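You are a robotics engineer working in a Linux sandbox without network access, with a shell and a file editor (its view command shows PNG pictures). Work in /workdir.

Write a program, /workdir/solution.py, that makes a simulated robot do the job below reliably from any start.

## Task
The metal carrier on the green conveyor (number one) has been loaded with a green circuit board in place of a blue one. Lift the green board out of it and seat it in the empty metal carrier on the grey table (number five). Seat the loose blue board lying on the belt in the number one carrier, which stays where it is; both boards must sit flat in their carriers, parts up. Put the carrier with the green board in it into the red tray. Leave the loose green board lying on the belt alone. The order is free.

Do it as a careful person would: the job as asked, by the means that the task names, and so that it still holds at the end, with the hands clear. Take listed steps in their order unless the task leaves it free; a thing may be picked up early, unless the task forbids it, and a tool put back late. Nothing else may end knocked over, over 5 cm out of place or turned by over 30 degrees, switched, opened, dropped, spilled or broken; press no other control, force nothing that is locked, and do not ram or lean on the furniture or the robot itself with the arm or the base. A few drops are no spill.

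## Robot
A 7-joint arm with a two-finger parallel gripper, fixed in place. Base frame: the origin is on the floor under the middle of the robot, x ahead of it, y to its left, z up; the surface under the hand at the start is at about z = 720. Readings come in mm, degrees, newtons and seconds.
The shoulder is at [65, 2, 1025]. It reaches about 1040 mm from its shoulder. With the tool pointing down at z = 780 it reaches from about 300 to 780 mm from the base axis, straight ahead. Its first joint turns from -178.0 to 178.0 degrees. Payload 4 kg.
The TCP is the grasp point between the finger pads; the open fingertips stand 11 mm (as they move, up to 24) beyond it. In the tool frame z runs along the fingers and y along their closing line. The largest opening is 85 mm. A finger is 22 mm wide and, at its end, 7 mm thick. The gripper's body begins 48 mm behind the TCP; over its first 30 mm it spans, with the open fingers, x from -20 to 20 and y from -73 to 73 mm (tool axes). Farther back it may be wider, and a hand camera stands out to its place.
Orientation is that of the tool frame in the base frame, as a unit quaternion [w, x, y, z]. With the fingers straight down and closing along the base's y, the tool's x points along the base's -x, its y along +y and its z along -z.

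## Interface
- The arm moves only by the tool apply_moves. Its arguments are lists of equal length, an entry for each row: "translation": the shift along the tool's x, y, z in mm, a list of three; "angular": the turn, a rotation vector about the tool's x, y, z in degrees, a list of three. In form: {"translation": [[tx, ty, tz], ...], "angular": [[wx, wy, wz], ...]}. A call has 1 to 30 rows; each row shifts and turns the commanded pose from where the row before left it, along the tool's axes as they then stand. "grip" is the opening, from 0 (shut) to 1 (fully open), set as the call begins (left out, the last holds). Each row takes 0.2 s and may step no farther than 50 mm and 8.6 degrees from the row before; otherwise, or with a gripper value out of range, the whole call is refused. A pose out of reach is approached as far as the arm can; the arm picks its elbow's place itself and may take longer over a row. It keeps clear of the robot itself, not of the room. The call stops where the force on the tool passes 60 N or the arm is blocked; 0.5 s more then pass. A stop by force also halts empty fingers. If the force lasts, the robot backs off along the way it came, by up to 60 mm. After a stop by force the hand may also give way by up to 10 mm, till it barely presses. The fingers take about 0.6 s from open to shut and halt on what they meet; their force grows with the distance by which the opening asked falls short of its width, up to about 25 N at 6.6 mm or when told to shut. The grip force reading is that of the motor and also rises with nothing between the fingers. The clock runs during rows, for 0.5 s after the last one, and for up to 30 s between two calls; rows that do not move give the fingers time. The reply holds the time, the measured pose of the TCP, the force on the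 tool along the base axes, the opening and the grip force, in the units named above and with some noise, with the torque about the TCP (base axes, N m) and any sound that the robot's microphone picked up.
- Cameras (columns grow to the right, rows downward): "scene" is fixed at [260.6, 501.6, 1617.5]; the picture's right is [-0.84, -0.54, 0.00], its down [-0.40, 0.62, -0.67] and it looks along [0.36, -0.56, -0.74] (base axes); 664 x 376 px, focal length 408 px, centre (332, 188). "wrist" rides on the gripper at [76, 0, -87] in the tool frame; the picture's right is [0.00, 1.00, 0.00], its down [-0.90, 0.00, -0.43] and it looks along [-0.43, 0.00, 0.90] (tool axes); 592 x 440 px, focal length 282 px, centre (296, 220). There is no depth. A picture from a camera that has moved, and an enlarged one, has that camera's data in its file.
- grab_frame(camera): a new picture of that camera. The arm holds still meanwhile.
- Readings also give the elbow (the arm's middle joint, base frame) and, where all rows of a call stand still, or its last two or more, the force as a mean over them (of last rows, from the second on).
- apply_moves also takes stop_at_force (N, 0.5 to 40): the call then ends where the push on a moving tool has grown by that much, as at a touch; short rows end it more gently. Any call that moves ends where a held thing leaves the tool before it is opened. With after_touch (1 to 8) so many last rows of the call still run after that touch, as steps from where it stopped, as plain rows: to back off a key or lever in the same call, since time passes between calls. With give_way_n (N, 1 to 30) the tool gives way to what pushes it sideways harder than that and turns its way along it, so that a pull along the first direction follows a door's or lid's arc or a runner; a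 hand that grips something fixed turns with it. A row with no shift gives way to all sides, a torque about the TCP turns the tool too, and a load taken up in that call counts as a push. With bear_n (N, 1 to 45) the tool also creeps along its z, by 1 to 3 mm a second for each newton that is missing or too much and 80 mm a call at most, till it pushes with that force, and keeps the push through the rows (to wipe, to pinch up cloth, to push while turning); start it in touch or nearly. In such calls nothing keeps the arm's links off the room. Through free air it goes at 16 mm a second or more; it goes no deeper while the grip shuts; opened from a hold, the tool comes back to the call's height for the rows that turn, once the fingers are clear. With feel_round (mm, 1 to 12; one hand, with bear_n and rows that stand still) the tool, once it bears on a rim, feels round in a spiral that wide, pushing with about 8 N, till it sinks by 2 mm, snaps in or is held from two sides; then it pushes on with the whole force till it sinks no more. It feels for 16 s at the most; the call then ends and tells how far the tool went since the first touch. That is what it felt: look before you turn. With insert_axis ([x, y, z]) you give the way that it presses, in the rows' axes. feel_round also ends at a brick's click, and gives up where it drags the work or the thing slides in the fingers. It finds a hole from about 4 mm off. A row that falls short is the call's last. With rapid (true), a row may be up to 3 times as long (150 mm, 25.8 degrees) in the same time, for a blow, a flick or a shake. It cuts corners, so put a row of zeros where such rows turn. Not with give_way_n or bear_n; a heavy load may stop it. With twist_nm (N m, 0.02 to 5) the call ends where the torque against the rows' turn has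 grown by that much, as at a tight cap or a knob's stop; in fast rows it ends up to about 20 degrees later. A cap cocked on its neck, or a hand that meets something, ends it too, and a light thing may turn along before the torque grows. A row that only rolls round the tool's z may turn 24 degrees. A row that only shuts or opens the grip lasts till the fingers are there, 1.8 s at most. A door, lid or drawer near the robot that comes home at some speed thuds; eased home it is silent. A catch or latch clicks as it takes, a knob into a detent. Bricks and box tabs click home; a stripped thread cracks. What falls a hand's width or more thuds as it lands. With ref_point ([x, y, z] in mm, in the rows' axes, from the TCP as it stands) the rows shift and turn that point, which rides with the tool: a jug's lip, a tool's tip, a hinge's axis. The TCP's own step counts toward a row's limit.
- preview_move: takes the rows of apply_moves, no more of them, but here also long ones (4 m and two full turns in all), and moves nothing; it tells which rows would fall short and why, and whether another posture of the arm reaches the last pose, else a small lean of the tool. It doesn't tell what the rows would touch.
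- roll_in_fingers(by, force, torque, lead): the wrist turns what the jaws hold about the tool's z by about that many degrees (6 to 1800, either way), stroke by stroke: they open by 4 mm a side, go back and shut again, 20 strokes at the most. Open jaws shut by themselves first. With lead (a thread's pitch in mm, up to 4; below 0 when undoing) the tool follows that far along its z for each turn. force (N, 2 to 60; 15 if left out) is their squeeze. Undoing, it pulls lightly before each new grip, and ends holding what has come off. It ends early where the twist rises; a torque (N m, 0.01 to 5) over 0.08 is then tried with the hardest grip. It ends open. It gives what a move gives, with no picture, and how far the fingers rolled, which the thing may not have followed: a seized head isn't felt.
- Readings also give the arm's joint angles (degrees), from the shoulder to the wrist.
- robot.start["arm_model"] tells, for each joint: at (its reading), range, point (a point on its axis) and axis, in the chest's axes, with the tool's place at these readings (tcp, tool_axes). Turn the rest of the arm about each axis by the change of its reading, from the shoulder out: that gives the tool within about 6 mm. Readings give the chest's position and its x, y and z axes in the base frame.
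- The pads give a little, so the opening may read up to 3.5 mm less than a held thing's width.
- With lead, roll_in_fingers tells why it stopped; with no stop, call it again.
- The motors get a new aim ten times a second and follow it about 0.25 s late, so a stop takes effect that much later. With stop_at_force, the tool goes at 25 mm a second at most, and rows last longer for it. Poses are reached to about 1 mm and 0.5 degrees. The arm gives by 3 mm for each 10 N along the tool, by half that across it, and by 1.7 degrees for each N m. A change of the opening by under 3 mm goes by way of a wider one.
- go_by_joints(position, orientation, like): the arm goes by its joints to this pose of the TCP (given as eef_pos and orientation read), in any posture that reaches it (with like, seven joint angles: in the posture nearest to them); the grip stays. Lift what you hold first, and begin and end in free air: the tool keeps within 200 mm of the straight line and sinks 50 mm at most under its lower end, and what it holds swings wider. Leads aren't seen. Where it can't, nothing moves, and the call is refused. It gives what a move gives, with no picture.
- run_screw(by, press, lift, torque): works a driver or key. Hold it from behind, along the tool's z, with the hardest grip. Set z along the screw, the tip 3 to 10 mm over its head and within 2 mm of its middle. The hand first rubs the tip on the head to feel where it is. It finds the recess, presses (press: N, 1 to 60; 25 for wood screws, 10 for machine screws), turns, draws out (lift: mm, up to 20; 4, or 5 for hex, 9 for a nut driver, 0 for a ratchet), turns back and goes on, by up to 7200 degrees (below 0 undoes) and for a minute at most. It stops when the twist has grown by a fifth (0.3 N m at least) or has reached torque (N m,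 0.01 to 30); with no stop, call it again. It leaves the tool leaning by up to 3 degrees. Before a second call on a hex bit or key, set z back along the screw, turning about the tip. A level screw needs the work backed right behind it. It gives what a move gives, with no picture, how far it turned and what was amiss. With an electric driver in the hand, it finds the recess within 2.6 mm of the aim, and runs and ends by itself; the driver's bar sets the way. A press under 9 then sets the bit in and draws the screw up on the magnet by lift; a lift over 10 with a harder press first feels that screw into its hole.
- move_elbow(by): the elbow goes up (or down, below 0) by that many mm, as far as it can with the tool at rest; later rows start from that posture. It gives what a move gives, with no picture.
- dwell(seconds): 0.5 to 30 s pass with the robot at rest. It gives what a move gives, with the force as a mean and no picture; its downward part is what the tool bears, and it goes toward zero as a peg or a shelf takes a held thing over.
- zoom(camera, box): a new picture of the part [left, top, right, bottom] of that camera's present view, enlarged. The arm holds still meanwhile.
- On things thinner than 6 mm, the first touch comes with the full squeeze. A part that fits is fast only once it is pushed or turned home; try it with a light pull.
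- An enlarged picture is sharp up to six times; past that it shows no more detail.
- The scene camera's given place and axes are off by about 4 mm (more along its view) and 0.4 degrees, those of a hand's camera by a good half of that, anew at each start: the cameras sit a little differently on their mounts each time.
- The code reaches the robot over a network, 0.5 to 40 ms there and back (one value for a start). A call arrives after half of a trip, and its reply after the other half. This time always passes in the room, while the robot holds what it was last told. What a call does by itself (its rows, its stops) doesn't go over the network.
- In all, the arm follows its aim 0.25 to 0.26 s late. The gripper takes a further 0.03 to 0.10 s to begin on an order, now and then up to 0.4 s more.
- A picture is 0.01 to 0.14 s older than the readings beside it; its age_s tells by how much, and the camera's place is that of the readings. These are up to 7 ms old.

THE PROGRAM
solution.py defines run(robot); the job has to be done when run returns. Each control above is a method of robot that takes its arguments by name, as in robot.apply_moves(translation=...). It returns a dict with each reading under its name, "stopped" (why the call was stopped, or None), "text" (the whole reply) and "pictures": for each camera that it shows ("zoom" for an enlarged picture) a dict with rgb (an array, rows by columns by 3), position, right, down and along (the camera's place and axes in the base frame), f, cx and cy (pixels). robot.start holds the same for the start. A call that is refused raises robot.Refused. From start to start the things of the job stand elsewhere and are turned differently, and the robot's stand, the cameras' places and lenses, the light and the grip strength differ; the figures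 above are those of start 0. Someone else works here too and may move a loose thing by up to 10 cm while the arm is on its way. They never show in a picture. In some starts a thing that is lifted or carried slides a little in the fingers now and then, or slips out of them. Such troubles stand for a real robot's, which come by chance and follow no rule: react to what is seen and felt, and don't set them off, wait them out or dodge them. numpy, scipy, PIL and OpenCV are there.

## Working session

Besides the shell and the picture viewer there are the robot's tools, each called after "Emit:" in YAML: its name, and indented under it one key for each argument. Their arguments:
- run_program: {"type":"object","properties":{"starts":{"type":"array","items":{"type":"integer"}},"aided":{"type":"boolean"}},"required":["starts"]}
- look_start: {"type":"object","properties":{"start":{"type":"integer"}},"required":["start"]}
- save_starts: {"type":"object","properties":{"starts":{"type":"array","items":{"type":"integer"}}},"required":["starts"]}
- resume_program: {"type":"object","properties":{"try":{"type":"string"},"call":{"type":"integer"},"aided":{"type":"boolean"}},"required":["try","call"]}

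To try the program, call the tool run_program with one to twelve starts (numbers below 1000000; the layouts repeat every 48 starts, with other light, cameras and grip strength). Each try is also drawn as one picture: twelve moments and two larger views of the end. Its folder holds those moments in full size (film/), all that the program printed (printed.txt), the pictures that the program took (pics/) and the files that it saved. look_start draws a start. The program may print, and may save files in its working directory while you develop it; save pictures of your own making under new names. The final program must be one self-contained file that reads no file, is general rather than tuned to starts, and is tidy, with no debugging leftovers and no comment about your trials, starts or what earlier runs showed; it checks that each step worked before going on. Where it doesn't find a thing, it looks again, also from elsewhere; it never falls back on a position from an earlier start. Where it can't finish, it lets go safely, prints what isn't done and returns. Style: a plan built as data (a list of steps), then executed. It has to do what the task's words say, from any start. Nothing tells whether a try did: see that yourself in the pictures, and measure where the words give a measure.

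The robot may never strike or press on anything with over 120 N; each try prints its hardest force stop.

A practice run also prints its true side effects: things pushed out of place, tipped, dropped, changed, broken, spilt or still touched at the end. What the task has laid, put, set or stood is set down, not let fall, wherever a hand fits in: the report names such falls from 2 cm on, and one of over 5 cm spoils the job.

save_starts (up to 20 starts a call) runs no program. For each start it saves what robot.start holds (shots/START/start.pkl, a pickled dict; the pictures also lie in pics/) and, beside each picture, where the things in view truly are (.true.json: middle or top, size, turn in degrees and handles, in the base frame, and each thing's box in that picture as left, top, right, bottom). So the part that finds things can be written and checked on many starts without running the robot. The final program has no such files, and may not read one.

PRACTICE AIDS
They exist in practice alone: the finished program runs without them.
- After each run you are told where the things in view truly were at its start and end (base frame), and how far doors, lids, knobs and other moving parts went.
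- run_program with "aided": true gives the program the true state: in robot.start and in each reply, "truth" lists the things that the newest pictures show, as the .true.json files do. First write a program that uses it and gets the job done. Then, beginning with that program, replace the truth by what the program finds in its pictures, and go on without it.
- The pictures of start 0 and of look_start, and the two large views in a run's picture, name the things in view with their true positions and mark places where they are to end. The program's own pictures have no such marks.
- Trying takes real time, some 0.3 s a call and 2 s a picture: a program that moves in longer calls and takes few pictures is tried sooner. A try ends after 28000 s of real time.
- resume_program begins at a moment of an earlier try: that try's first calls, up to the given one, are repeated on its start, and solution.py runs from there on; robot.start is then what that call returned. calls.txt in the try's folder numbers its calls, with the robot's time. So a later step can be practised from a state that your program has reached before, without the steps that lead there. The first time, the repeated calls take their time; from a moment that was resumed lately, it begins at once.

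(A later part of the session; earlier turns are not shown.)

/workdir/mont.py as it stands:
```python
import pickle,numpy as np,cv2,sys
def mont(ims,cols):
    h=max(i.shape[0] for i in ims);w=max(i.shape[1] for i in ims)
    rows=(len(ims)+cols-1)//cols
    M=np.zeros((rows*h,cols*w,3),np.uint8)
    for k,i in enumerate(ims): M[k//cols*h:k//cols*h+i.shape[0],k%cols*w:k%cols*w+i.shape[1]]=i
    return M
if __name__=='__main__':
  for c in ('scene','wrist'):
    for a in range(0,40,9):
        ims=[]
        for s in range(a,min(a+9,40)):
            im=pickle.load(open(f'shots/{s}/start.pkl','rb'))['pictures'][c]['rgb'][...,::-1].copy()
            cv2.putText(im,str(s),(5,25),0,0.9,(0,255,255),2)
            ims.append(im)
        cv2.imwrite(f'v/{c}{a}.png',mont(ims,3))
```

```bash
cd /workdir; sed -n 1,260p src/g_job.py
```

```text
# ---------------------------------------------------------------- the job

Thing = namedtuple('Thing', 'label model colour rests')
BOARD_RESTS = ((BELT, 1.0), (BELT, SEAT), (TABLE, 1.0), (TABLE, SEAT))
THINGS = {'one': Thing('carrier one', CARRIER, None, ((BELT, 0.0),)),
          'five': Thing('carrier five', CARRIER, None, ((TABLE, 0.0), (TABLE, TRAY_FLOOR))),
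          'tray': Thing('the red tray', TRAY, None, ((TABLE, 0.0),)),
          'green': Thing('the green board', BOARD, 'green', BOARD_RESTS),
          'blue': Thing('the blue board', BOARD, 'blue', BOARD_RESTS),
          'spare': Thing('the loose green board', BOARD, 'green', ((BELT, 1.0),))}
STATIONS = {TABLE: [(-45, -400), (-45, -200), (-45, -600), (-140, -300), (-140, -550)],
            BELT: [(190, -450), (190, -100), (190, 150), (150, -280), (190, -620)]}
STATION_HEIGHT, STATION_LEAN = {TABLE: 1110.0, BELT: 1160.0}, {TABLE: 5.0, BELT: EYE_TILT}
FLOORS = [(-200, -100, 400, 1500, 0, TABLE), (250, -100, 190, 1500, 0, BELT)]
AGREED = 0.55


class Job:
    """What is known of the cell, and the things the robot can do in it."""

    def __init__(self, robot):
        self.robot, self.arm = robot, Arm(robot)
        self.lens, self.lens_tool = robot.start['pictures']['wrist'], self.arm.tool
        self.mount, self.calibrated = np.eye(4), False
        self.cell, self.poses, self.seated = None, {}, {}
        self.held, self.grip = None, None
        self.inspected = False

    # ---- room

    def model(self, name):
        return RIM if name in self.seated else THINGS[name].model

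    def stacked(self, name):
        return [other for other, pose in self.poses.items()
                if other != 'tray' and apart(pose, self.poses[name]) < 20]

    def blocks(self, *skip):
        return np.vstack([blocks_at(self.cell, FURNITURE)]
                         + [blocks_at(pose, solid(THINGS[name].model)) for name, pose in self.poses.items()
                            if name not in (self.held, *skip)])

    def load(self):
        """The corners of what the hand holds, in the tool frame."""
        if not self.held:
            return []
        corners = outline(THINGS[self.held].model)
        corners[:, 2] *= 1.4 if self.held in self.seated else 1
        return [put(inv(self.grip.tool), corners)]

    def body(self):
        hand = hand_points(round(min(self.arm.opening, WIDEST)))
        return np.vstack([hand, skin(self.load())]) if self.held else hand

    def ease(self, tool, opening, blocks):
        arm = arm_ease(tool)
        if arm <= 0:
            return 0.0
        return arm * max(0.0, clearance(put(tool, hand_points(round(opening))), blocks, 12) - 2) / 10

    def choose(self, name, grips, targets, into=None, pose=None, outlook=None):
        """The grip and target that leave arm and hand most room; outlook rates a target for what follows."""
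        with_it = self.stacked(name)
        if self.held == name:
            takes = [(1.0, self.grip)]
        else:
            here, pose = self.blocks(*with_it), self.poses[name] if pose is None else pose
            takes = [(grip.merit * self.ease(pose @ grip.tool, grip.width + SPREAD, here), grip) for grip in grips]
            takes.sort(key=lambda take: -take[0])
        there, shape = self.blocks(name, self.seated.get(name), into), skin([outline(THINGS[name].model)])
        best = Choice(0.0, None, None)
        for target in sorted(targets, key=lambda target: -target.merit):
            if takes[0][0] * target.merit <= best.score:
                break
            merit = target.merit * max(0.0, clearance(put(target.pose, shape), there, 12) - 2) / 10
            local = best
            for taking, grip in takes:
                if taking * merit > local.score:
                    score = taking * merit * self.ease(target.pose @ grip.tool, grip.width + SLACK, there)
                    local = max(local, Choice(score, grip, target.pose), key=lambda choice: choice.score)
            if outlook and local is not best:
                local = local._replace(score=local.score * outlook(target.pose))
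            best = max(best, local, key=lambda choice: choice.score)
        return best

    # ---- motion

    def run_through(self, poses, **options):
        """Follow the poses. Tells whether a touch ended the move; any other stop ends the step."""
        self.inspected = False
        self.arm.follow(poses, **options)
        if self.held:
            self.poses[self.held] = self.arm.tool @ inv(self.grip.tool)
            if 'left the tool' in (self.arm.stopped or '') or self.arm.opening < self.grip.width - 6:
                self.dropped()
        if self.arm.stopped and not options:
            raise Again(self.arm.stopped)
        return bool(self.arm.stopped)

    def dropped(self):
        name, self.held = self.held, None
        self.seated.pop(name, None)
        self.arm.follow(leg(self.arm.tool, raised(self.arm.tool, 30), 15))
        self.arm.grip(WIDEST)
        raise Again(f'{THINGS[name].label} slipped out of the fingers')

    def go(self, goal):
        """Up, across and down to the goal, no higher than the furniture asks."""
        start, body, pace = self.arm.tool, self.body(), 20 if self.held else 35
        blocks = np.vstack([self.blocks(), blocks_at(self.cell, FLOORS)])
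        routes = []
        for height in max(start[2, 3], goal[2, 3]) + np.arange(0, 260, 10):
            corners = raised(start, height - start[2, 3]), raised(goal, height - goal[2, 3])
            way = [within_reach(corners[0])] + leg(*corners, 35)
            routes.append((min(clearance(put(pose, body), blocks, 18) for pose in way), -height, corners))
            if routes[-1][0] >= 18:
                break
        room, _, corners = max(routes, key=lambda route: route[:2])
        if room < 2:
            raise Again('no free way for the hand')
        stops = start, *corners, goal
        self.run_through([pose for a, b in zip(stops, stops[1:]) for pose in leg(a, b, pace)] + [within_reach(goal)])

    def settle(self, goal, within):
        """Short, guarded moves till the hand stands within a tolerance of the goal."""
        for _ in range(7):
            miss = (goal - self.arm.tool)[:3, 3] * (1, 1, 0.6)
            if np.linalg.norm(miss) < within and np.linalg.norm(twist(inv(goal) @ self.arm.tool)) < within + 0.2:
                break
            if self.run_through(leg(self.arm.tool, goal, 5, reach=False), stop_at_force=5):
                return False
        return True

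    def feel_down(self, goal, pace):
        return self.run_through(leg(self.arm.tool, goal, pace, reach=False), stop_at_force=3)

    def back_up(self, height):
        self.run_through(leg(self.arm.tool, raised(self.arm.tool, height), 6))

    # ---- looking

    def screens(self, tool, load=True):
        return [put(tool, part) for part in finger_parts(self.arm.opening) + (self.load() if load else [])]

    def sight(self, load=True):
        """A view that tells, for points given through the pose of the first picture, what would be hidden."""
        return View(self.lens, self.mount, self.screens(self.lens_tool, load))

    def picture(self, model=None, pose=None, margin=18, load=True):
        """A new picture of the hand camera, enlarged on a part if one is given."""
        if model is None:
            picture = self.robot.grab_frame(camera='wrist')['pictures']['wrist']
        else:
            sight = self.sight()
            pixels = sight.project(put(self.lens_tool @ inv(self.arm.tool) @ pose, outline(model)))
            size = np.array(sight.rgb.shape[1::-1])
            pad = margin * sight.scale(self.lens_tool @ inv(self.arm.tool) @ pose)
            half = size / 2 * np.clip(((np.ptp(pixels, axis=0) + 2 * pad) / size).max(), 1 / 6, 1)
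            middle = np.clip((pixels.min(0) + pixels.max(0)) / 2, half, size - half)
            box = [int(round(limit)) for limit in (*(middle - half), *(middle + half))]
            picture = self.robot.zoom(camera='wrist', box=box)['pictures']['zoom']
        return View(picture, self.mount, self.screens(self.arm.tool, load))

    def vantage(self, name, like):
        """A free pose, turned like the given one, from which the camera sees most of a thing."""
        pose, sight, body, blocks = self.poses[name], self.sight(), self.body(), self.blocks()
        points = put(pose, self.model(name).edges[::3, :3])
        eye, options = inv(self.lens_tool) @ sight.pose, []
        for distance, angle in itertools.product((190, 240, 300, 380), (0, 12, 22, 28)):
            tool = like.copy()
            tool[:3, 3] += points.mean(0) - put(like @ eye @ turn(x=angle), (0, 0, distance))
            tool = within_reach(tool, 340, 715)
            seen = sight.shows(put(self.lens_tool @ inv(tool), points)).mean()
            options.append((seen - distance / 1500 - angle / 300 + clearance(put(tool, body), blocks, 18) / 9, tool))
        return max(options, key=lambda option: option[0])[1]

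    def overhead(self, name):
        return aimed(angle_of(self.poses[name][:3, 3] - SHOULDER), EYE_TILT)

    def recognise(self, name, view, guess, reach=14, swing=9):
        """Where a picture shows the thing near a guess, or None."""
        thing, model = THINGS[name], self.model(name)
        agreed, pose = locate(view, model, guess, reach, swing)
        if agreed < AGREED or thing.colour and colour_of(view, pose) != thing.colour:
            return None
        if name == self.held or thing.model is TRAY:
            return pose
        level = min((sum(rest) for rest in thing.rests), key=lambda z: abs(z - pose[2, 3]))
        if tilt_of(pose) > 2.5 or abs(level - pose[2, 3]) > (3 if self.calibrated else 8):
            return pose
        return fit(view, model, flat(*view.ground(view.project(pose[:3, 3]), level), yaw_of(pose)), 3, (0.6,))[1]

    def confirm(self, name, guess, reach=14, swing=9):
        pose = self.recognise(name, self.picture(self.model(name), guess, reach + 4), guess, reach, swing)
        if pose is None or self.mistaken(name, pose):
            return False
        self.poses[name] = pose
        return True

    def mistaken(self, name, pose):
        """Whether a green board that was seen is the other one."""
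        if name == 'spare':
            return pose[2, 3] > BELT + SEAT / 2
        if name != 'green' or pose[2, 3] < BELT - 20:
            return False
        if 'green' not in self.poses:
            return pose[2, 3] < BELT + SEAT / 2
        return apart(pose, self.poses['green']) > min(150, apart(pose, self.poses.get('spare', shift())))

    def scan(self, names, surface):
        """Look for things on a surface in one wide picture. Gives the names of those that were found."""
        view, (xs, ys), found = self.picture(), ZONES[surface], []

        def allowed(points):
            x, y, _ = np.moveaxis(put(inv(self.cell), points), -1, 0)
            return (x > xs[0]) & (x < xs[1]) & (y > ys[0]) & (y < ys[1])

        @lru_cache(maxsize=None)
        def guesses(kind, level):
            middle = flat(*view.ground(view.centre * (1, 0.7), level), 0)
            model = THINGS[kind].model
            return sweep(view, model, middle, 350, 180, model.grain, allowed)

        for name in names:
            thing = THINGS[name]
            options = [option for base, height in thing.rests if base == surface and height != TRAY_FLOOR
                       for option in guesses('blue' if thing.colour else name, base + height)]
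            options = [(score, pose) for score, pose in options if score > thing.model.likely
                       and (not thing.colour or colour_of(view, pose) == thing.colour and not self.mistaken(name, pose))]
            if any(self.confirm(name, pose) for _, pose in sorted(options, key=lambda option: -option[0])[:3]):
                found.append(name)
        return found

    def search(self, names, surfaces, also=()):
        """Go from station to station till the things are found. Gives the names of those that were not."""
        names, also = list(names), list(also)
        for surface in surfaces:
            for x, y in STATIONS[surface]:
                if not names:
                    return []
                like = self.arm.tool if self.held else aimed(yaw_of(self.cell), STATION_LEAN[surface])
                eye = like @ inv(self.lens_tool) @ self.sight().pose
                offset = put(self.cell, (x, y, STATION_HEIGHT[surface])) - eye[:3, 3]
                self.go(within_reach(shift(*offset) @ like, 340, 715))
                found = self.scan(names + also, surface)
                names, also = [n for n in names if n not in found], [n for n in also if n not in found]
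        return names

    def find(self, name, like=None):
        """Measure a thing anew from close by; if it is not where it was, look round, then everywhere."""
        surfaces = sorted({base for base, _ in THINGS[name].rests})
        if name in self.poses:
            surfaces.sort(key=lambda base: base != (BELT if put(inv(self.cell), self.poses[name][:3, 3])[0] > 70 else TABLE))
            like = self.overhead(name) if like is None else like
            self.go(self.vantage(name, like))
            if self.confirm(name, self.poses[name]):
                return
        if not (name in self.poses and self.scan([name], surfaces[0])) and self.search([name], surfaces):
            raise Lost(f'{THINGS[name].label} is nowhere to be seen')
        self.go(self.vantage(name, self.overhead(name) if like is None else like))
```

```bash
cd /workdir; sed -n 261,510p src/g_job.py; cat src/h_plan.py src/z_dev.py
```

```text
        if not self.confirm(name, self.poses[name]):
            raise Again(f'{THINGS[name].label} cannot be made out')

    def regard_load(self, view=None):
        """Measure how the held thing sits in the fingers."""
        guess = self.arm.tool @ inv(self.grip.tool)
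        view = view or self.picture(self.model(self.held), guess, load=False)
        for pitch in 0, -7, 7, -14, 14:
            pose = self.recognise(self.held, view, self.arm.tool @ turn(y=pitch) @ inv(self.grip.tool))
            if pose is not None:
                self.poses[self.held], self.grip = pose, self.grip._replace(tool=inv(pose) @ self.arm.tool)
                return True
        return False

    def check_seat(self, board, carrier):
        """Look whether the board lies flat on the carrier's posts, inside its rim."""
        self.seated[carrier] = board
        try:
            self.find(carrier, self.arm.tool if apart(self.arm.tool, self.poses[carrier]) < 60 else None)
        finally:
            del self.seated[carrier]
        view = self.picture(RIM, self.poses[carrier], 10)
        agreed, pose = locate(view, BOARD, self.poses[carrier] @ shift(z=SEAT), 10, 180)
        if agreed < AGREED or colour_of(view, pose) != board:
            return False
        self.poses[board] = pose
        corners = put(inv(fit(view, RIM, self.poses[carrier], 4, (0.6, 0.5))[1]) @ pose, outline(BOARD)[::2])
        if (np.abs(corners - (0, 0, SEAT)) < (32.6, 48.6, 1.6)).all():
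            self.seated[carrier] = board
        return carrier in self.seated

    # ---- handling

    def pick(self, name, grip):
        planned = self.poses[name]
        self.arm.grip(WIDEST)
        self.find(name, planned @ grip.tool)
        change = inv(planned) @ self.poses[name]
        if np.linalg.norm(change[:3, 3]) > 4 or np.linalg.norm(twist(change)) > 3:
            raise Again(f'{THINGS[name].label} lies elsewhere than planned')
        self.arm.grip(grip.width + SPREAD)
        grasp = self.poses[name] @ grip.tool
        self.go(raised(grasp, 35))
        if not (self.settle(raised(grasp, 12), 1.2) and self.settle(grasp, 0.7)):
            self.back_up(35)
            raise Again(f'the fingers met something on their way to {THINGS[name].label}')
        self.arm.grip(0)
        if not max(0.3, grip.width - 4) < self.arm.opening < grip.width + 2.5:
            self.let_go(grip.width + SPREAD)
            raise Again(f'the fingers did not close on {THINGS[name].label}')
        self.poses.pop(self.seated.get(name), None)
        self.seated = {carrier: board for carrier, board in self.seated.items() if board != name}
        self.held, self.grip = name, Grip(inv(self.poses[name]) @ self.arm.tool, self.arm.opening, 1.0)
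        self.run_through(leg(self.arm.tool, raised(self.arm.tool, 10), 2.5))

    def let_go(self, opening):
        self.held = None
        self.arm.grip(opening)
        self.back_up(35)

    def take(self, name, grips, targets, **context):
        """Have the thing in the hand, by a grip that suits one of the targets."""
        if self.held not in (None, name):
            self.park()
        if not self.held:
            if name not in self.poses:
                self.find(name)
            choice = self.choose(name, grips, targets(), **context)
            if not choice.grip:
                self.find(name)
                raise Again(f'no way to take {THINGS[name].label}')
            self.pick(name, choice.grip)

    def aim(self, targets, **context):
        """The best target for the thing as it is held; with none, the thing is put aside."""
        name, choice = self.held, self.choose(self.held, (), targets, **context)
        if not choice.grip:
            self.park()
            raise Again(f'{THINGS[name].label} cannot be brought to its place by this grip')
        return choice.target

    def set_down(self, target):
        self.go(raised(target @ self.grip.tool, 45))
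        self.regard_load()
        goal = target @ self.grip.tool
        if self.settle(raised(goal, 40), 2.0) and self.settle(raised(goal, 8), 1.5):
            self.feel_down(raised(goal, -8), 1.5)
        if self.arm.tool[2, 3] > goal[2, 3] + 7:
            self.back_up(45)
            raise Again('something is in the way')
        self.let_go(self.grip.width + SLACK)

    def spots(self, name, surface):
        """Free places for a thing, the nearer and the less turned the better."""
        pose, level = self.poses[name], sum(next(rest for rest in THINGS[name].rests if rest[0] == surface))
        along = put(inv(self.cell), pose[:3, 3])[1] + np.arange(-200, 201, 25)
        xs, (low, high) = {TABLE: ((-150, -125, -100), (-720, -120)), BELT: ((215, 235, 255, 275), (-620, 250))}[surface]
        spots = [self.cell @ flat(x, y, level, yaw) for x in xs for y in along if low < y < high
                 for yaw in range(0, 360, 15)]
        return [Target(spot, np.exp(-apart(spot, pose) / 900 - abs(wrap(yaw_of(spot) - yaw_of(pose))) / 900))
                for spot in spots]

    def surface_under(self, name):
        return BELT if self.poses[name][2, 3] > BELT - 20 and put(inv(self.cell), self.poses[name][:3, 3])[0] > 70 else TABLE

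    def park(self):
        """Set what is held down on a free place."""
        surface = self.surface_under(self.held) if THINGS[self.held].colour else TABLE
        choice = self.choose(self.held, (), self.spots(self.held, surface))
        if not choice.grip:
            raise Lost(f'no place to set {THINGS[self.held].label} down')
        self.set_down(choice.target)

    def seats(self, carrier):
        return [Target(carrier @ flat(0, 0, SEAT, yaw), 1.0) for yaw in (0, 180)]

    def tray_places(self):
        lengthwise = itertools.product((0, -10, 10), (0, -4, 4), (90, 80, 100, 70, 110))
        crosswise = itertools.product((0, -12, 12, -22, 22), [0], [0])
        return [Target(self.poses['tray'] @ flat(x, y, TRAY_FLOOR, yaw + flip), 1 - (abs(x) + abs(y) + abs(yaw - 90) / 5) / 200)
                for x, y, yaw in (*lengthwise, *crosswise) for flip in (0, 180)]

    def seat(self, board, carrier):
        self.take(board, BY_ROWS, lambda: self.seats(self.poses[carrier]), into=carrier)
        self.find(carrier, self.aim(self.seats(self.poses[carrier]), into=carrier) @ self.grip.tool)
        place = inv(self.poses[carrier]) @ self.aim(self.seats(self.poses[carrier]), into=carrier)

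        def goal(height):
            return raised(self.poses[carrier] @ place @ self.grip.tool, height)

        self.go(goal(25))
        self.regard_load()
        for _ in range(6):
            self.settle(goal(5.5), 0.8)
            view = self.picture(RIM, self.poses[carrier], 8, load=False)
            if not self.regard_load(view):
                break
            view.hide([put(self.poses[board], outline(BOARD) * (1, 1, 0.14))])
            agreed, rim = locate(view, RIM, self.poses[carrier], 4, 3, freedom=3)
            if agreed < 0.4:
                break
            self.poses[carrier] = rim
            self.settle(goal(4.3), 0.45)
            self.feel_down(goal(-3), 0.8)
            if self.arm.tool[2, 3] < goal(1.3)[2, 3]:
                self.let_go(self.grip.width + SPREAD)
                if self.check_seat(board, carrier):
                    return
                raise Again(f'{THINGS[board].label} does not lie flat in {THINGS[carrier].label}')
        self.back_up(30)
        raise Again(f'{THINGS[board].label} does not go into {THINGS[carrier].label}')

    def reposition(self, name, grips, outlook):
        """Set a thing down nearby, where the next step has room."""
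        surface = self.surface_under(name)
        self.take(name, grips, lambda: self.spots(name, surface), outlook=outlook)
        self.set_down(self.aim(self.spots(name, surface), outlook=outlook))
        self.find(name)

    # ---- the steps

    def find_the_cell(self):
        view = View(self.lens, self.mount, self.screens(self.arm.tool))
        for _ in range(4):
            line = find_yellow_line(view)
            self.cell = None if line is None else find_cell(view, line)
            if self.cell is not None:
                break
            step = 150 * line[:3, 1] if line is not None else (0, 0, 40)
            self.run_through(leg(self.arm.tool, shift(*step) @ self.arm.tool, 35))
            view = self.picture()
        else:
            raise Lost('the emergency stop beside the yellow line is nowhere to be seen')
        _, along, _ = put(inv(self.cell), SHOULDER)
        self.arm.swing_to(self.cell @ shift(-130, np.clip(along, -400, -200), 1070) @ aimed(0, 5))

    def survey(self):
        missing = (self.search([name for name in ('five', 'tray') if name not in self.poses], [TABLE])
                   + self.search([name for name in ('green', 'blue') if name not in self.poses], [BELT], ['spare']))
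        if 'green' in self.poses:
            self.poses['one'], self.seated['one'] = self.poses['green'] @ shift(z=-SEAT), 'green'
        if missing:
            raise Again('not seen: ' + ', '.join(THINGS[name].label for name in missing))

    def calibrate(self):
        """Find how the camera sits on its mount, from three views of the green board."""
        sights, corners = [], outline(BOARD)[::2]
        for swing in 40, 0, -40:
            self.go(self.vantage('green', turn(z=swing) @ self.overhead('green') @ turn(y=5)))
            view = self.picture(BOARD, self.poses['green'])
            agreed, pose = locate(view, BOARD, self.poses['green'], 14, 9)
            if agreed < AGREED:
                self.find('green')
                raise Again('the green board has moved')
            sights.append((view.given, inv(view.pose) @ pose))
        rest = flat(*pose[:2, 3], BELT + SEAT, yaw_of(pose))

        def errors(values):
            seen = [put(given @ nudge(values[:6]) @ board, corners) for given, board in sights]
            return np.r_[np.ravel(seen - put(rest @ nudge(values[6:]), corners)),
                         values[:6] / (5, 5, 0.7, 5, 0.7, 0.7)]

        solved = least_squares(errors, np.zeros(9))
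        if np.abs(solved.fun[:-6]).max() > 1.5:
            raise Again('the views of the green board disagree')
        self.mount, self.calibrated = nudge(solved.x[:6]), True
        self.poses['green'] = rest @ nudge(solved.x[6:])
        self.poses['one'] = self.poses['green'] @ shift(z=-SEAT)

    def five_outlook(self, pose):
        known, self.poses['five'] = self.poses['five'], pose
        held, self.held = self.held, self.held if self.held != 'five' else None
        score = (self.choose('green', BY_ROWS, self.seats(pose), into='five').score
                 * self.choose('five', BY_WALLS, [Target(pose, 1.0)]).score)
        self.poses['five'], self.held = known, held
        return score

    def blue_outlook(self, pose):
        held, self.held = self.held, None
        score = self.choose('blue', BY_ROWS, self.seats(self.poses['one']), into='one', pose=pose).score
        self.held = held
        return score

    def stow(self):
        self.take('five', BY_WALLS, self.tray_places)
        self.find('tray', self.aim(self.tray_places()) @ self.grip.tool)
        self.set_down(self.aim(self.tray_places()))
        self.check_seat('green', 'five')

    def stowed(self):
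        if self.held == 'five' or self.seated.get('five') != 'green':
            return False
        corners = put(inv(self.poses['tray']) @ self.poses['five'], outline(CARRIER)[::2])
        return (np.abs(corners - (0, 0, TRAY_FLOOR)) < (80, 60, 6)).all()

    def inspect(self):
        self.arm.grip(WIDEST)
        self.check_seat('green', 'five')
        self.find('tray')
        self.check_seat('blue', 'one')
        self.inspected = True


# ---------------------------------------------------------------- the plan

Step = namedtuple('Step', 'name done act tries needs optional', defaults=((), False))
ROOMY = 0.4


def build_plan(job):
    def known(*names):
        return all(name in job.poses for name in names)

    return [
        Step('find the cell', lambda: job.cell is not None, job.find_the_cell, 2),
        Step('find the parts', lambda: known('one', 'five', 'tray', 'blue'), job.survey, 2, ['find the cell']),
        Step('calibrate the hand camera', lambda: job.calibrated, job.calibrate, 3, ['find the parts'], True),
        Step('make room round carrier five',
             lambda: 'five' in job.seated or not known('green') or job.five_outlook(job.poses['five']) > ROOMY
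             and job.held != 'five',
             lambda: job.reposition('five', BY_WALLS + BY_ONE_WALL, job.five_outlook), 5, ['find the parts'], True),
        Step('seat the green board in carrier five', lambda: job.seated.get('five') == 'green',
             lambda: job.seat('green', 'five'), 10, ['find the parts']),
        Step('put carrier five into the red tray', job.stowed, job.stow, 8, ['seat the green board in carrier five']),
        Step('turn the blue board towards the hand',
             lambda: job.seated.get('one') == 'blue' or (abs(job.grip.width - 54) < 5 if job.held == 'blue'
                                                         else job.blue_outlook(job.poses['blue']) > ROOMY),
             lambda: job.reposition('blue', BY_ROWS + BY_END + BY_ONE_ROW + BY_ROW_ENDS, job.blue_outlook), 6, ['find the parts'], True),
        Step('seat the blue board in carrier one', lambda: job.seated.get('one') == 'blue',
             lambda: job.seat('blue', 'one'), 10, ['find the parts']),
        Step('inspect the work', lambda: job.inspected, job.inspect, 4,
             ['put carrier five into the red tray', 'seat the blue board in carrier one']),
    ]


def next_step(plan, tries):
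    """The first step that is not done, has what it needs, and has tries left."""
    done = set()
    for step in plan:
        if done.issuperset(step.needs):
            if step.done():
                done.add(step.name)
            elif tries[step.name] > 0:
                return step, done
    return None, done


def run(robot):
    job = Job(robot)
    plan = build_plan(job)
    tries = {step.name: step.tries for step in plan}
    while True:
        step, done = next_step(plan, tries)
        if step is None:
            break
        tries[step.name] -= 1
        print(step.name)
        try:
            step.act()
        except (Again, robot.Refused) as trouble:
            print(f'  did not work: {trouble}')
        except Lost as trouble:
            print(f'  given up: {trouble}')
            tries[step.name] = 0
    try:
        if job.held:
            job.park()
        if job.cell is not None:
            job.back_up(60)
    except (Again, Lost, robot.Refused) as trouble:
        print(f'could not clear the hand: {trouble}')
    for step in plan:
        if step.name not in done and not step.optional:
            print(f'NOT DONE: {step.name}')


# ======== DEV LOGGING ========
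import pickle as _pk, time as _tm
def _P(p): return f"({p[0,3]:.1f} {p[1,3]:.1f} {p[2,3]:.1f} y{wrap(yaw_of(p)):.1f} t{tilt_of(p):.1f})"
_n=[0]
class _Proxy:
    def __init__(s,r): s._r=r; s.start=r.start; s.Refused=r.Refused; s.k=0
    def __getattr__(s,name):
        f=getattr(s._r,name)
        def g(**kw):
            s.k+=1
            r=f(**kw)
            if name in('apply_moves','go_by_joints'):
                ex={k:v for k,v in kw.items() if k in('grip','stop_at_force')}
                snd=[l for l in r['text'].split('\n') if l.split(':')[0] not in('clock','eef_pos','orientation','contact_force','torque','grip_width','grip_force','joint angles','elbow','chest position','chest axes',"joints allow a turn about the tool's z of") and 'mean' not in l and not l.startswith('stopped')]
                print(f"    #{s.k} t{r['clock']:.0f} n{len(kw.get('translation',[]))} {ex or ''} {r['eef_pos']} F{r['contact_force']} g{r['grip_width']} q{[round(a) for a in r['joint angles']]} {(r['stopped'] or '')[:60]} {' '.join(snd)[:150]}")
            return r
        return g
_locate=locate
def locate(view,model,guess,*a,**k):
    q,p=_locate(view,model,guess,*a,**k);_n[0]+=1
    nm={BOARD.size:'board',CARRIER.size:'carrier' if len(model.edges)>len(RIM_EDGES) else 'rim',TRAY.size:'tray'}[model.size]
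    print(f"    L{_n[0]} {nm} q{q:.2f} {_P(p)} from {_P(guess)} s{view.scale(p):.1f}")
    _pk.dump(dict(rgb=view.rgb,given=view.given,pose=view.pose,f=view.f,centre=view.centre,free=view.free>0,model=nm,guess=guess,res=p,q=q,a=a,k=k),open(f'L{_n[0]}.pkl','wb'))
    return q,p
_sweep=sweep
def sweep(view,model,guess,reach,swing,grain,allowed=None):
    r=_sweep(view,model,guess,reach,swing,grain,allowed)
    if allowed: print('    sweep',model.size[0],guess[2,3].round(),[f"{s:.2f}{_P(p)}" for s,p in r])
    return r
_pick=Job.pick
def _pk2(s,name,grip):
    print(f"    PICK {name} w{grip.width} m{grip.merit:.2f} at {_P(s.poses[name])} tool {_P(s.poses[name]@grip.tool)}");return _pick(s,name,grip)
Job.pick=_pk2
_cal=Job.calibrate
def _c2(s):
    _cal(s);print('    MOUNT',s.mount[:3,3].round(2),twist(s.mount).round(2))
Job.calibrate=_c2
_rl=Job.regard_load
def _r2(s,view=None):
    a=s.grip.tool;r=_rl(s,view);d=a@inv(s.grip.tool);print('    INHAND',r,d[:3,3].round(2),twist(d).round(2));return r
Job.regard_load=_r2
_run=run
def run(robot):
    t=_tm.process_time();_run(_Proxy(robot));print('cpu',round(_tm.process_time()-t))
```

```bash
cd /workdir; cat lg.sh sh.py dev.py t3.py build.py; ./lg.sh 010 111 260
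```

```text
#!/bin/bash
# condensed log
f=$(ls -d runs/$1*)/printed.txt
sed -e "s/{'stop_at_force': \([0-9]*\)}/s\1/; s/{'grip': \([0-9.]\{1,4\}\)[0-9]*}/G\1/; s/stopped in row \([0-9]*\): the force on the tool changed.*/TOUCH\1/; s/, /,/g; s/^ *//" $f | sed -n "${2:-1},${3:-9999}p"
from dev import *
import sys
run=glob.glob(f'runs/{sys.argv[1]}*')[0];ims=[]
k=1.0 if len(sys.argv)>6 else 1.4
for n in sys.argv[2:]:
    v,d=rv(f'{run}/L{n}.pkl');im=overlay(v,MOD[d['model']],d['res'],k,col=(0,255,255) if d['model']=='tray' else (255,0,255));cv2.putText(im,f"L{n} {d['q']:.2f}",(5,20),0,.6,(255,255,0),2);ims.append(im)
save('v/a.png',mont(ims,2 if len(ims)<5 else 3))
import glob,pickle,time,json,os
def build(skip=()):
    return ''.join(open(f).read() for f in sorted(glob.glob('/workdir/src/[a-y]_*.py')) if os.path.basename(f)[0] not in skip)
exec(build())
from mont import mont
def load(f): return pickle.load(open(f,'rb'))
def overlay(view,model,pose,k=2,col=(255,0,255),im=None,crop=False):
    if im is None:
        im=cv2.resize(view.rgb,None,fx=k,fy=k,interpolation=cv2.INTER_CUBIC)
        m=cv2.resize(view.free,None,fx=k,fy=k)<.5; im[m]=im[m]//2+np.uint8([0,0,60])
    uv=(view.project(put(pose,view.facing(model,pose)[:,:3]))+.5)*k-.5
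    for u in uv: cv2.circle(im,(int(u[0]*16),int(u[1]*16)),10,col,-1,cv2.LINE_AA,4)
    if crop:
        a=np.maximum(uv.min(0)-30,0).astype(int);b=(uv.max(0)+30).astype(int); im=im[a[1]:b[1],a[0]:b[0]]
    return im
def save(f,im): cv2.imwrite(f,im[...,::-1])
def P(p): return f"({p[0,3]:.2f} {p[1,3]:.2f} {p[2,3]:.2f} yaw {wrap(yaw_of(p)):.2f} tilt {tilt_of(p):.2f})"
MOD={'board':BOARD,'carrier':CARRIER,'rim':RIM,'tray':TRAY}
def rv(f):
    d=load(f);v=View.__new__(View);v.rgb=d['rgb'];v.given=d['given'];v.pose=d['pose'];v.f=d['f'];v.centre=d['centre'];v.free=np.float32(d['free']);return v,d
from dev import *
import lines
class R:
    Refused=Exception
import sys
for s in map(int,sys.argv[1:]):
    r=R();r.start=load(f'shots/{s}/start.pkl');j=Job(r)
    o,a=lines.frame(s);j.cell=flat(*o,0,a);D=lines.things(s)
    for n,z in (('green',873),('blue',851),('five',720),('tray',720)): j.poses[n]=flat(*D[n][0][:2],z,D[n][1])
    j.poses['one']=j.poses['green']@shift(z=-23);j.seated['one']='green'
    def G(c):
        if not c.grip: return '0'
        t=c.grip.tool;return f"{c.score:.2f}/w{c.grip.width}L{tilt_of(t):.0f}m{c.grip.merit:.2f}"
    t=time.time();out=f"{s} g0 {G(j.choose('green',BY_ROWS,[Target(j.poses['green'],1)],into='one'))}"
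    f=j.five_outlook(j.poses['five']);out+=f" five {f:.2f}"
    if f<ROOMY:
        c=j.choose('five',BY_WALLS+BY_ONE_WALL,j.spots('five',TABLE),outlook=j.five_outlook);out+=f" -> {G(c)}"
        if c.grip: out+=f" d{apart(c.target,j.poses['five']):.0f} o{j.five_outlook(c.target):.2f}";j.poses['five']=c.target
    out+=f" seat {G(j.choose('green',BY_ROWS,j.seats(j.poses['five']),into='five'))}"
    j.seated={'five':'green'};del j.poses['green']
    c=j.choose('five',BY_WALLS,j.tray_places());out+=f" tray {G(c)}"
    if c.grip: e=inv(j.poses['tray'])@c.target;out+=f" {e[0,3]:.0f},{e[1,3]:.0f},{yaw_of(e)%180:.0f}"
    f=j.blue_outlook(j.poses['blue']);out+=f" | blue {f:.2f}"
    if f<ROOMY:
        c=j.choose('blue',BY_ROWS+BY_END+BY_ONE_ROW+BY_ROW_ENDS,j.spots('blue',BELT),outlook=j.blue_outlook);out+=f" -> {G(c)}"
        if c.grip: out+=f" d{apart(c.target,j.poses['blue']):.0f} t{wrap(yaw_of(c.target)-yaw_of(j.poses['blue'])):.0f}";j.poses['blue']=c.target
    out+=f" seat {G(j.choose('blue',BY_ROWS,j.seats(j.poses['one']),into='one'))} {time.time()-t:.1f}s"
    print(out,flush=True)
import glob,sys
fs=sorted(glob.glob('/workdir/src/*.py'))
if 'final' in sys.argv: fs=[f for f in fs if 'z_dev' not in f]
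open('/workdir/solution.py','w').write(''.join(open(f).read() for f in fs))
#87 t152 n1 s5 [500.8,-459.1,747.8] F[-0.6,0.2,-1.1] g82.3 q[-32,65,35,61,-36,64,115]  
#88 t153 n1 s5 [502.1,-459.1,748.2] F[-0.5,0.2,0.2] g82.3 q[-31,65,35,62,-36,63,114]  
#89 t154 n3 G0.0 [502.5,-459.5,748.4] F[-0.4,0.1,0.5] g67.9 q[-31,65,36,62,-36,63,114]  
#90 t156 n7  [502.6,-459.5,757.8] F[-0.5,-0.4,-0.9] g67.9 q[-31,64,36,62,-35,64,114]  
#91 t162 n21  [446.3,-310.0,791.0] F[0.1,-0.4,-0.9] g67.9 q[-18,46,33,97,-32,47,125]  
L27 carrier q0.26 (441.7 -296.4 767.7 y150.7 t4.7) from (445.5 -309.8 765.6 y150.0 t0.3) s3.2
L28 carrier q0.32 (445.2 -312.1 763.5 y150.0 t5.8) from (443.9 -312.4 765.8 y150.0 t6.8) s3.0
L29 carrier q0.34 (442.4 -292.9 769.2 y151.9 t8.0) from (447.1 -307.1 765.8 y150.0 t7.2) s3.3
L30 carrier q0.23 (438.3 -303.7 763.1 y146.3 t12.5) from (442.4 -315.0 766.4 y149.9 t13.8) s3.0
L31 carrier q0.32 (435.4 -303.5 765.6 y146.7 t15.0) from (448.6 -304.5 766.3 y150.0 t14.2) s3.1
INHAND False [0. 0. 0.] [-0.  0.  0.]
#93 t164 n2 s5 [448.1,-308.9,785.5] F[-1.3,-0.2,-0.6] g67.9 q[-18,46,32,97,-32,46,126]  
#94 t166 n11 s5 [448.1,-309.4,753.5] F[-0.1,0.1,-1.0] g67.9 q[-19,50,31,98,-35,42,128]  
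#95 t168 n17 s3 [448.8,-309.6,752.0] F[-0.4,0.7,-0.5] g67.9 q[-19,50,31,98,-35,42,128] TOUCH7
#96 t169 n3 G0.89 [448.9,-309.6,752.0] F[0.7,0.0,0.2] g76.6 q[-19,50,31,98,-35,42,128]  
#97 t172 n10  [448.7,-309.4,787.8] F[-0.9,0.4,-1.1] g76.6 q[-18,46,33,97,-32,46,125]  
#98 t178 n26  [423.4,-291.6,829.7] F[0.7,0.5,-0.6] g76.6 q[-11,32,38,128,-92,19,89]  
L32 carrier q0.50 (449.8 -311.4 725.4 y149.7 t1.6) from (448.2 -309.5 726.6 y150.1 t0.3) s3.4
sweep 68 720.0 ['0.57(449.4 -309.0 720.0 y-31.2 t0.0)','0.33(420.6 -363.4 720.0 y-27.7 t0.0)','0.31(497.4 -419.4 720.0 y-31.2 t0.0)']
L33 carrier q0.74 (448.8 -309.7 720.1 y-30.3 t0.6) from (449.4 -309.0 720.0 y-31.2 t0.0) s3.5
#102 t180 n4  [424.4,-291.5,824.1] F[-1.2,0.4,0.3] g76.6 q[-11,33,38,128,-95,20,92]  
L34 carrier q0.72 (448.6 -309.5 720.0 y-30.3 t0.8) from (449.0 -309.8 720.0 y-30.3 t0.0) s3.4
seat the green board in carrier five
PICK green w54 m1.00 at (502.1 -459.4 747.0 y-41.5 t0.0) tool (503.6 -458.5 774.5 y48.5 t25.0)
#104 t181 n3 G1.0 [424.3,-291.4,824.2] F[-0.3,0.2,0.0] g85.0 q[-11,33,38,128,-98,20,95]  
#105 t187 n23  [521.7,-435.1,834.5] F[0.7,0.4,-0.2] g85.0 q[-6,77,84,58,-53,83,-69]  
L35 board q0.01 (500.2 -467.7 748.2 y-33.3 t1.7) from (502.1 -459.4 747.0 y-41.5 t0.0) s3.2
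sweep 62 721.0 ['0.14(559.3 -439.0 721.0 y-30.0 t0.0)','0.14(518.1 -395.3 721.0 y-120.0 t0.0)','0.13(489.3 -522.8 721.0 y-122.7 t0.0)']
sweep 62 743.0 ['0.15(536.4 -464.1 743.0 y-30.0 t0.0)','0.15(488.9 -511.6 743.0 y-122.7 t0.0)','0.13(448.9 -310.4 743.0 y-30.0 t0.0)']
L36 board q0.05 (540.2 -457.7 741.9 y-30.9 t1.1) from (536.4 -464.1 743.0 y-30.0 t0.0) s3.0
L37 board q0.11 (487.9 -510.3 747.0 y-122.0 t1.2) from (488.9 -511.6 743.0 y-122.7 t0.0) s3.8
#110 t198 n30  [489.8,-290.6,1016.2] F[-0.1,0.2,1.3] g85.0 q[2,35,66,83,-38,77,46]  
#111 t201 n9  [484.9,-264.0,1016.5] F[0.2,0.1,0.2] g85.0 q[2,33,61,82,-33,79,59]  
sweep 62 721.0 ['0.23(444.4 -312.4 721.0 y-30.0 t0.0)','0.16(581.9 -368.7 721.0 y0.0 t0.0)','0.16(470.6 80.1 721.0 y-180.0 t0.0)']
sweep 62 743.0 ['0.47(448.6 -309.9 743.0 y-30.0 t0.0)','0.17(477.3 -574.9 743.0 y-180.0 t0.0)','0.17(477.3 12.6 743.0 y-180.0 t0.0)']
L38 board q0.83 (448.8 -309.8 743.1 y-30.1 t0.2) from (448.6 -309.9 743.0 y-30.0 t0.0) s3.2
#114 t213 n30  [468.9,-286.9,1011.0] F[0.2,0.3,0.8] g85.0 q[15,62,99,75,-42,94,-62]  
#115 t215 n9  [467.3,-286.5,830.1] F[-0.2,0.6,0.3] g85.0 q[17,76,89,89,-54,77,-62]  
L39 board q0.85 (449.2 -310.1 742.8 y-30.1 t0.1) from (448.8 -309.9 743.0 y-30.1 t0.0) s3.0
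did not work: the green board lies elsewhere than planned
make room round carrier five
PICK five w68 m1.00 at (448.8 -309.6 720.0 y-30.3 t0.0) tool (448.8 -309.6 745.1 y59.7 t0.0)
#117 t217 n3 G1.0 [467.4,-286.4,830.3] F[0.4,-0.2,0.8] g85.0 q[17,76,89,89,-54,77,-62]  
#118 t220 n9  [445.5,-313.8,829.9] F[-0.1,0.4,-0.1] g85.0 q[0,62,78,95,-63,77,-31]  
L40 carrier q0.69 (448.9 -309.8 720.1 y-30.2 t0.4) from (448.8 -309.6 720.0 y-30.3 t0.0) s3.0
#120 t221 n3 G0.96 [445.5,-313.8,829.8] F[0.1,0.1,-0.3] g82.7 q[0,62,78,95,-63,77,-31]  
#121 t223 n6  [448.6,-310.9,780.3] F[0.1,-0.2,0.4] g82.7 q[0,67,75,97,-67,73,-30]  
#122 t225 n8 s5 [448.6,-308.7,757.3] F[0.2,-0.4,0.3] g82.7 q[-1,68,72,98,-70,71,-28]  
#123 t226 n4 s5 [448.4,-309.8,744.4] F[0.5,0.0,-0.3] g82.7 q[-1,70,72,98,-71,70,-28]  
#124 t227 n3 G0.0 [448.5,-310.0,744.6] F[0.5,0.6,0.5] g68.1 q[-1,70,72,98,-71,71,-29]  
#125 t229 n7  [448.0,-309.7,754.8] F[0.0,0.4,-1.1] g68.1 q[-1,69,73,97,-70,71,-29]  
#126 t234 n17  [495.8,-183.3,789.1] F[0.1,0.1,-0.3] g68.1 q[18,65,77,102,-67,73,-43]  
L41 carrier q0.60 (496.0 -182.6 764.8 y-29.9 t0.3) from (496.2 -182.9 764.5 y-29.8 t0.2) s3.1
INHAND True [-0.33  0.12  0.33] [ 0.07  0.15 -0.01]
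#128 t235 n2 s5 [497.1,-184.7,784.6] F[-0.3,0.1,-1.4] g68.1 q[18,66,76,102,-68,72,-42]  
#129 t238 n11 s5 [497.5,-185.7,751.6] F[-0.5,-0.2,-0.9] g68.1 q[17,69,74,102,-71,71,-42]  
#130 t240 n17 s3 [496.8,-185.6,744.5] F[0.6,0.2,-1.2] g68.1 q[17,70,73,102,-72,70,-41] TOUCH10
#131 t242 n3 G0.89 [496.9,-185.3,744.6] F[0.1,-0.4,-0.6] g76.4 q[17,69,73,102,-72,70,-41]  
#132 t244 n10  [496.8,-185.0,779.8] F[-0.6,0.1,0.8] g76.4 q[18,66,76,102,-68,72,-43]  
#133 t250 n25  [486.4,-182.0,823.9] F[-0.7,-0.3,0.5] g76.4 q[9,35,45,128,-96,25,92]  
L42 carrier q0.72 (497.3 -185.2 720.2 y-29.9 t0.3) from (496.9 -185.1 720.2 y-29.9 t0.1) s3.5
seat the green board in carrier five
PICK green w54 m1.00 at (449.2 -310.1 743.0 y-30.1 t0.0) tool (450.5 -308.8 770.5 y59.9 t25.0)
#135 t251 n3 G1.0 [486.4,-181.9,823.9] F[1.0,0.5,0.9] g85.2 q[9,35,45,128,-96,25,92]  
#136 t257 n24  [464.1,-283.9,831.4] F[-0.9,0.0,-0.6] g85.2 q[20,72,86,96,-53,67,-51]  
L43 board q0.03 (441.8 -314.6 740.7 y-32.1 t7.9) from (449.2 -310.1 743.0 y-30.1 t0.0) s3.2
sweep 62 721.0 ['0.15(443.0 -417.6 721.0 y-32.7 t0.0)','0.14(466.7 -338.8 721.0 y0.0 t0.0)','0.14(468.0 -265.1 721.0 y-180.0 t0.0)']
sweep 62 743.0 ['0.17(467.8 -324.5 743.0 y0.0 t0.0)','0.16(469.0 -270.7 743.0 y-180.0 t0.0)','0.15(442.8 -395.7 743.0 y-32.7 t0.0)']
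L44 board q0.08 (469.4 -323.6 742.8 y0.1 t5.4) from (467.8 -324.5 743.0 y0.0 t0.0) s2.8
L45 board q0.09 (470.1 -271.2 742.6 y-179.9 t6.7) from (469.0 -270.7 743.0 y-180.0 t0.0) s2.8
#141 t269 n30  [484.5,-264.7,1016.0] F[-1.0,-1.0,0.3] g85.2 q[4,32,62,85,-33,76,50]  
#142 t271 n7  [483.9,-264.3,1017.1] F[0.3,0.1,0.5] g85.2 q[1,32,58,82,-32,78,59]  
sweep 62 721.0 ['0.18(494.2 -183.8 721.0 y-30.0 t0.0)','0.18(581.7 -85.0 721.0 y0.0 t0.0)','0.17(444.2 -157.5 721.0 y-30.0 t0.0)']
sweep 62 743.0 ['0.42(497.0 -186.3 743.0 y-30.0 t0.0)','0.18(475.7 -98.8 743.0 y0.0 t0.0)','0.18(450.7 -160.1 743.0 y-30.0 t0.0)']
L46 board q0.83 (497.2 -185.6 742.6 y-29.7 t0.1) from (497.0 -186.3 743.0 y-30.0 t0.0) s3.1
#145 t283 n30  [511.7,-158.6,971.8] F[-0.2,-0.1,0.2] g85.2 q[33,63,96,82,-41,89,-66]  
#146 t285 n7  [512.9,-159.3,829.5] F[-0.7,0.3,0.1] g85.2 q[34,74,87,92,-52,76,-67]  
L47 board q0.87 (497.8 -185.6 743.0 y-29.7 t0.1) from (497.3 -185.7 743.0 y-29.8 t0.0) s3.2
did not work: the green board lies elsewhere than planned
make room round carrier five
PICK five w68 m1.00 at (497.3 -185.2 720.0 y-29.9 t0.0) tool (497.3 -185.2 745.1 y60.1 t0.0)
#148 t288 n3 G1.0 [513.0,-159.3,829.8] F[-0.9,0.2,-0.4] g85.2 q[34,74,87,92,-52,76,-67]  
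#149 t290 n9  [491.5,-189.7,828.6] F[0.5,0.1,-0.1] g85.2 q[18,61,79,100,-62,76,-44]  
L48 carrier q0.65 (497.5 -185.5 719.8 y-30.0 t0.2) from (497.3 -185.2 720.0 y-29.9 t0.0) s3.0
#151 t291 n3 G0.96 [491.4,-189.8,828.6] F[0.0,0.2,-0.3] g82.6 q[18,61,79,100,-62,76,-44]  
#152 t293 n6  [497.2,-185.5,781.0] F[0.3,0.2,0.3] g82.6 q[17,66,75,101,-68,72,-42]  
#153 t295 n8 s5 [497.9,-186.0,755.4] F[-0.2,0.4,-0.4] g82.6 q[16,67,73,102,-71,69,-41]  
#154 t296 n1 s5 [498.3,-185.9,757.6] F[-0.1,0.1,-1.3] g82.6 q[17,67,73,102,-70,70,-41]  
#155 t297 n4 s5 [496.4,-185.8,745.8] F[0.4,0.7,-0.2] g82.6 q[16,68,72,102,-71,69,-41]  
#156 t298 n1 s5 [497.3,-185.0,745.0] F[-0.5,-0.1,-0.1] g82.6 q[16,69,72,102,-71,69,-41]  
#157 t299 n3 G0.0 [497.0,-185.1,745.2] F[0.6,-1.0,-0.1] g67.8 q[16,69,72,102,-72,69,-41]  
#158 t301 n7  [497.9,-184.9,754.4] F[-0.2,-0.3,-0.8] g67.8 q[16,68,73,102,-71,70,-41]  
#159 t305 n15  [446.4,-284.6,791.2] F[-0.8,-0.2,-1.7] g67.8 q[3,64,75,100,-66,72,-31]  
L49 carrier q0.55 (446.2 -285.1 766.6 y-29.9 t0.3) from (446.8 -285.1 766.0 y-29.8 t0.1) s3.1
L50 carrier q0.33 (445.5 -287.9 765.5 y-30.4 t7.3) from (448.3 -282.5 766.2 y-29.8 t6.9) s3.1
L51 carrier q0.27 (444.1 -289.3 765.6 y-29.3 t7.1) from (445.3 -287.8 766.2 y-29.8 t7.1) s3.1
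L52 carrier q0.27 (447.8 -285.4 764.6 y-30.2 t13.9) from (449.8 -279.8 766.7 y-29.8 t13.9) s3.0
L53 carrier q0.35 (445.4 -271.5 761.9 y-33.9 t14.1) from (443.7 -290.4 766.8 y-29.9 t14.1) s2.9
INHAND False [0. 0. 0.] [0. 0. 0.]
#161 t307 n2 s5 [446.4,-284.4,784.2] F[-0.4,0.3,-1.7] g67.8 q[3,64,74,100,-66,71,-30]  
#162 t309 n10 s5 [446.1,-286.3,754.1] F[0.4,0.2,-0.5] g67.8 q[2,68,72,101,-70,70,-28]  
#163 t312 n18 s3 [446.6,-286.1,745.0] F[0.3,0.7,-0.9] g67.8 q[2,68,71,101,-71,69,-28] TOUCH11
#164 t313 n3 G0.89 [446.6,-286.0,745.0] F[-0.3,0.7,0.0] g76.3 q[2,68,71,101,-71,69,-28]  
#165 t316 n10  [446.8,-285.1,780.2] F[0.1,-0.5,0.0] g76.3 q[3,65,74,100,-67,71,-30]  
#166 t321 n23  [432.6,-277.3,824.3] F[0.6,-0.4,-0.3] g76.3 q[-2,37,49,128,-96,27,91]  
L54 carrier q0.70 (446.3 -286.0 720.3 y-30.1 t0.5) from (446.9 -286.4 719.8 y-30.0 t0.3) s3.5
seat the green board in carrier five
PICK green w54 m1.00 at (497.7 -185.6 743.0 y-29.7 t0.0) tool (497.3 -187.3 770.5 y-119.7 t25.0)
#168 t322 n3 G1.0 [432.6,-277.3,824.3] F[-0.7,0.2,-1.4] g85.1 q[-2,37,49,128,-96,27,91]  
#169 t328 n24  [484.8,-212.0,830.5] F[0.3,0.3,0.1] g85.1 q[-19,45,37,98,-54,67,143]  
L55 board q0.03 (495.2 -200.2 738.5 y-35.5 t5.6) from (497.7 -185.6 743.0 y-29.7 t0.0) s3.2
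sweep 62 721.0 ['0.16(465.9 -268.7 721.0 y60.0 t0.0)','0.15(470.9 -59.9 721.0 y-180.0 t0.0)','0.15(470.9 -176.2 721.0 y-180.0 t0.0)']
sweep 62 743.0 ['0.23(447.1 -286.7 743.0 y-30.0 t0.0)','0.14(477.1 -80.4 743.0 y-180.0 t0.0)','0.13(477.1 -166.7 743.0 y-180.0 t0.0)']
L56 board q0.79 (447.0 -286.5 743.2 y-29.8 t0.1) from (447.1 -286.7 743.0 y-30.0 t0.0) s3.1
#173 t335 n9  [434.0,-311.9,830.6] F[0.2,-0.9,0.2] g85.1 q[-32,49,38,89,-51,75,149]  
L57 board q0.90 (446.7 -286.4 743.0 y-29.8 t0.0) from (447.0 -286.6 743.0 y-29.8 t0.0) s3.2
did not work: the green board lies elsewhere than planned
make room round carrier five
PICK five w68 m1.00 at (446.4 -286.1 720.0 y-30.0 t0.0) tool (446.4 -286.1 745.1 y60.0 t0.0)
#175 t337 n3 G1.0 [434.1,-312.0,830.8] F[0.4,1.0,0.1] g85.1 q[-32,49,38,90,-51,75,149]  
#176 t344 n30  [440.9,-294.0,830.6] F[1.6,-0.2,-0.2] g85.1 q[6,58,76,101,-60,69,-6]  
#177 t347 n12  [442.2,-290.8,829.0] F[-0.8,-0.5,0.3] g85.1 q[4,61,78,98,-62,76,-31]  
L58 carrier q0.66 (446.5 -286.2 720.0 y-30.0 t0.3) from (446.4 -286.1 720.0 y-30.0 t0.0) s3.0
#179 t348 n3 G0.96 [442.2,-290.8,829.1] F[-0.1,-0.1,0.8] g82.5 q[4,61,78,98,-62,76,-31]  
#180 t350 n6  [445.9,-286.7,780.3] F[0.0,-0.7,-0.4] g82.5 q[3,66,75,100,-68,72,-30]  
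#181 t352 n8 s5 [445.9,-285.8,756.5] F[-0.4,0.3,0.2] g82.5 q[2,68,73,101,-70,70,-28]  
#182 t353 n4 s5 [446.4,-286.1,745.8] F[0.5,-0.1,-0.4] g82.5 q[2,68,72,101,-71,69,-28]  
#183 t354 n3 G0.0 [446.8,-286.2,745.7] F[-0.7,0.2,-0.2] g67.8 q[2,69,72,101,-72,70,-28]  
#184 t356 n7  [446.3,-286.4,756.8] F[-0.1,-0.2,-1.3] g67.8 q[2,68,73,101,-70,70,-29]  
#185 t360 n15  [496.9,-186.3,790.0] F[-0.5,-0.6,-1.7] g67.8 q[17,65,76,101,-67,73,-43]  
L59 carrier q0.57 (497.2 -186.1 764.3 y-30.0 t0.0) from (496.5 -186.3 764.3 y-30.0 t0.0) s3.1
INHAND True [ 0.43  0.46 -0.01] [ 0.02 -0.03  0.01]
#187 t361 n2 s5 [496.7,-185.7,786.6] F[-0.5,0.6,-1.5] g67.8 q[17,65,76,102,-68,73,-43]  
#188 t364 n11 s5 [496.6,-186.6,752.6] F[-0.3,0.9,-0.9] g67.8 q[16,68,74,102,-71,70,-40]  
#189 t366 n16 s3 [496.8,-186.9,745.7] F[0.0,0.4,-0.9] g67.8 q[16,69,73,102,-72,70,-40] TOUCH9
#190 t368 n3 G0.89 [496.8,-186.9,745.7] F[0.5,0.4,0.4] g76.2 q[16,69,73,102,-72,70,-41]  
#191 t370 n10  [496.6,-186.7,781.9] F[0.0,0.2,-0.5] g76.2 q[17,65,75,102,-68,72,-42]  
#192 t376 n26  [486.1,-183.6,823.0] F[-0.7,0.3,0.1] g76.2 q[17,41,58,129,-96,35,91]  
L60 carrier q0.71 (497.5 -186.7 720.1 y-29.5 t0.4) from (497.0 -186.7 720.0 y-29.6 t0.0) s3.5
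seat the green board in carrier five
PICK green w54 m1.00 at (446.7 -286.4 743.0 y-29.8 t0.0) tool (448.0 -285.2 770.5 y60.2 t25.0)
#194 t378 n3 G1.0 [486.2,-183.5,823.0] F[0.8,-0.4,-0.4] g85.1 q[17,41,58,129,-96,35,91]  
#195 t383 n24  [461.1,-258.4,832.0] F[-0.2,0.7,-1.2] g85.1 q[24,73,88,98,-54,69,-51]  
L61 board q0.03 (441.3 -283.2 743.6 y-32.1 t7.1) from (446.7 -286.4 743.0 y-29.8 t0.0) s3.2
sweep 62 721.0 ['0.16(467.8 -376.7 721.0 y-180.0 t0.0)','0.16(467.8 -240.5 721.0 y-180.0 t0.0)','0.15(466.5 -326.7 721.0 y0.0 t0.0)']
sweep 62 743.0 ['0.21(496.5 -187.4 743.0 y-30.0 t0.0)','0.15(467.7 -326.2 743.0 y0.0 t0.0)','0.14(415.2 -286.2 743.0 y0.0 t0.0)']
L62 board q0.87 (497.1 -187.1 743.1 y-29.4 t0.3) from (496.5 -187.4 743.0 y-30.0 t0.0) s3.2
#199 t391 n8  [511.6,-161.3,830.2] F[0.1,-0.4,-0.7] g85.1 q[34,76,89,92,-53,78,-65]  
L63 board q0.86 (497.2 -187.1 742.9 y-29.3 t0.2) from (497.0 -187.1 743.0 y-29.3 t0.0) s3.2
did not work: the green board lies elsewhere than planned
```

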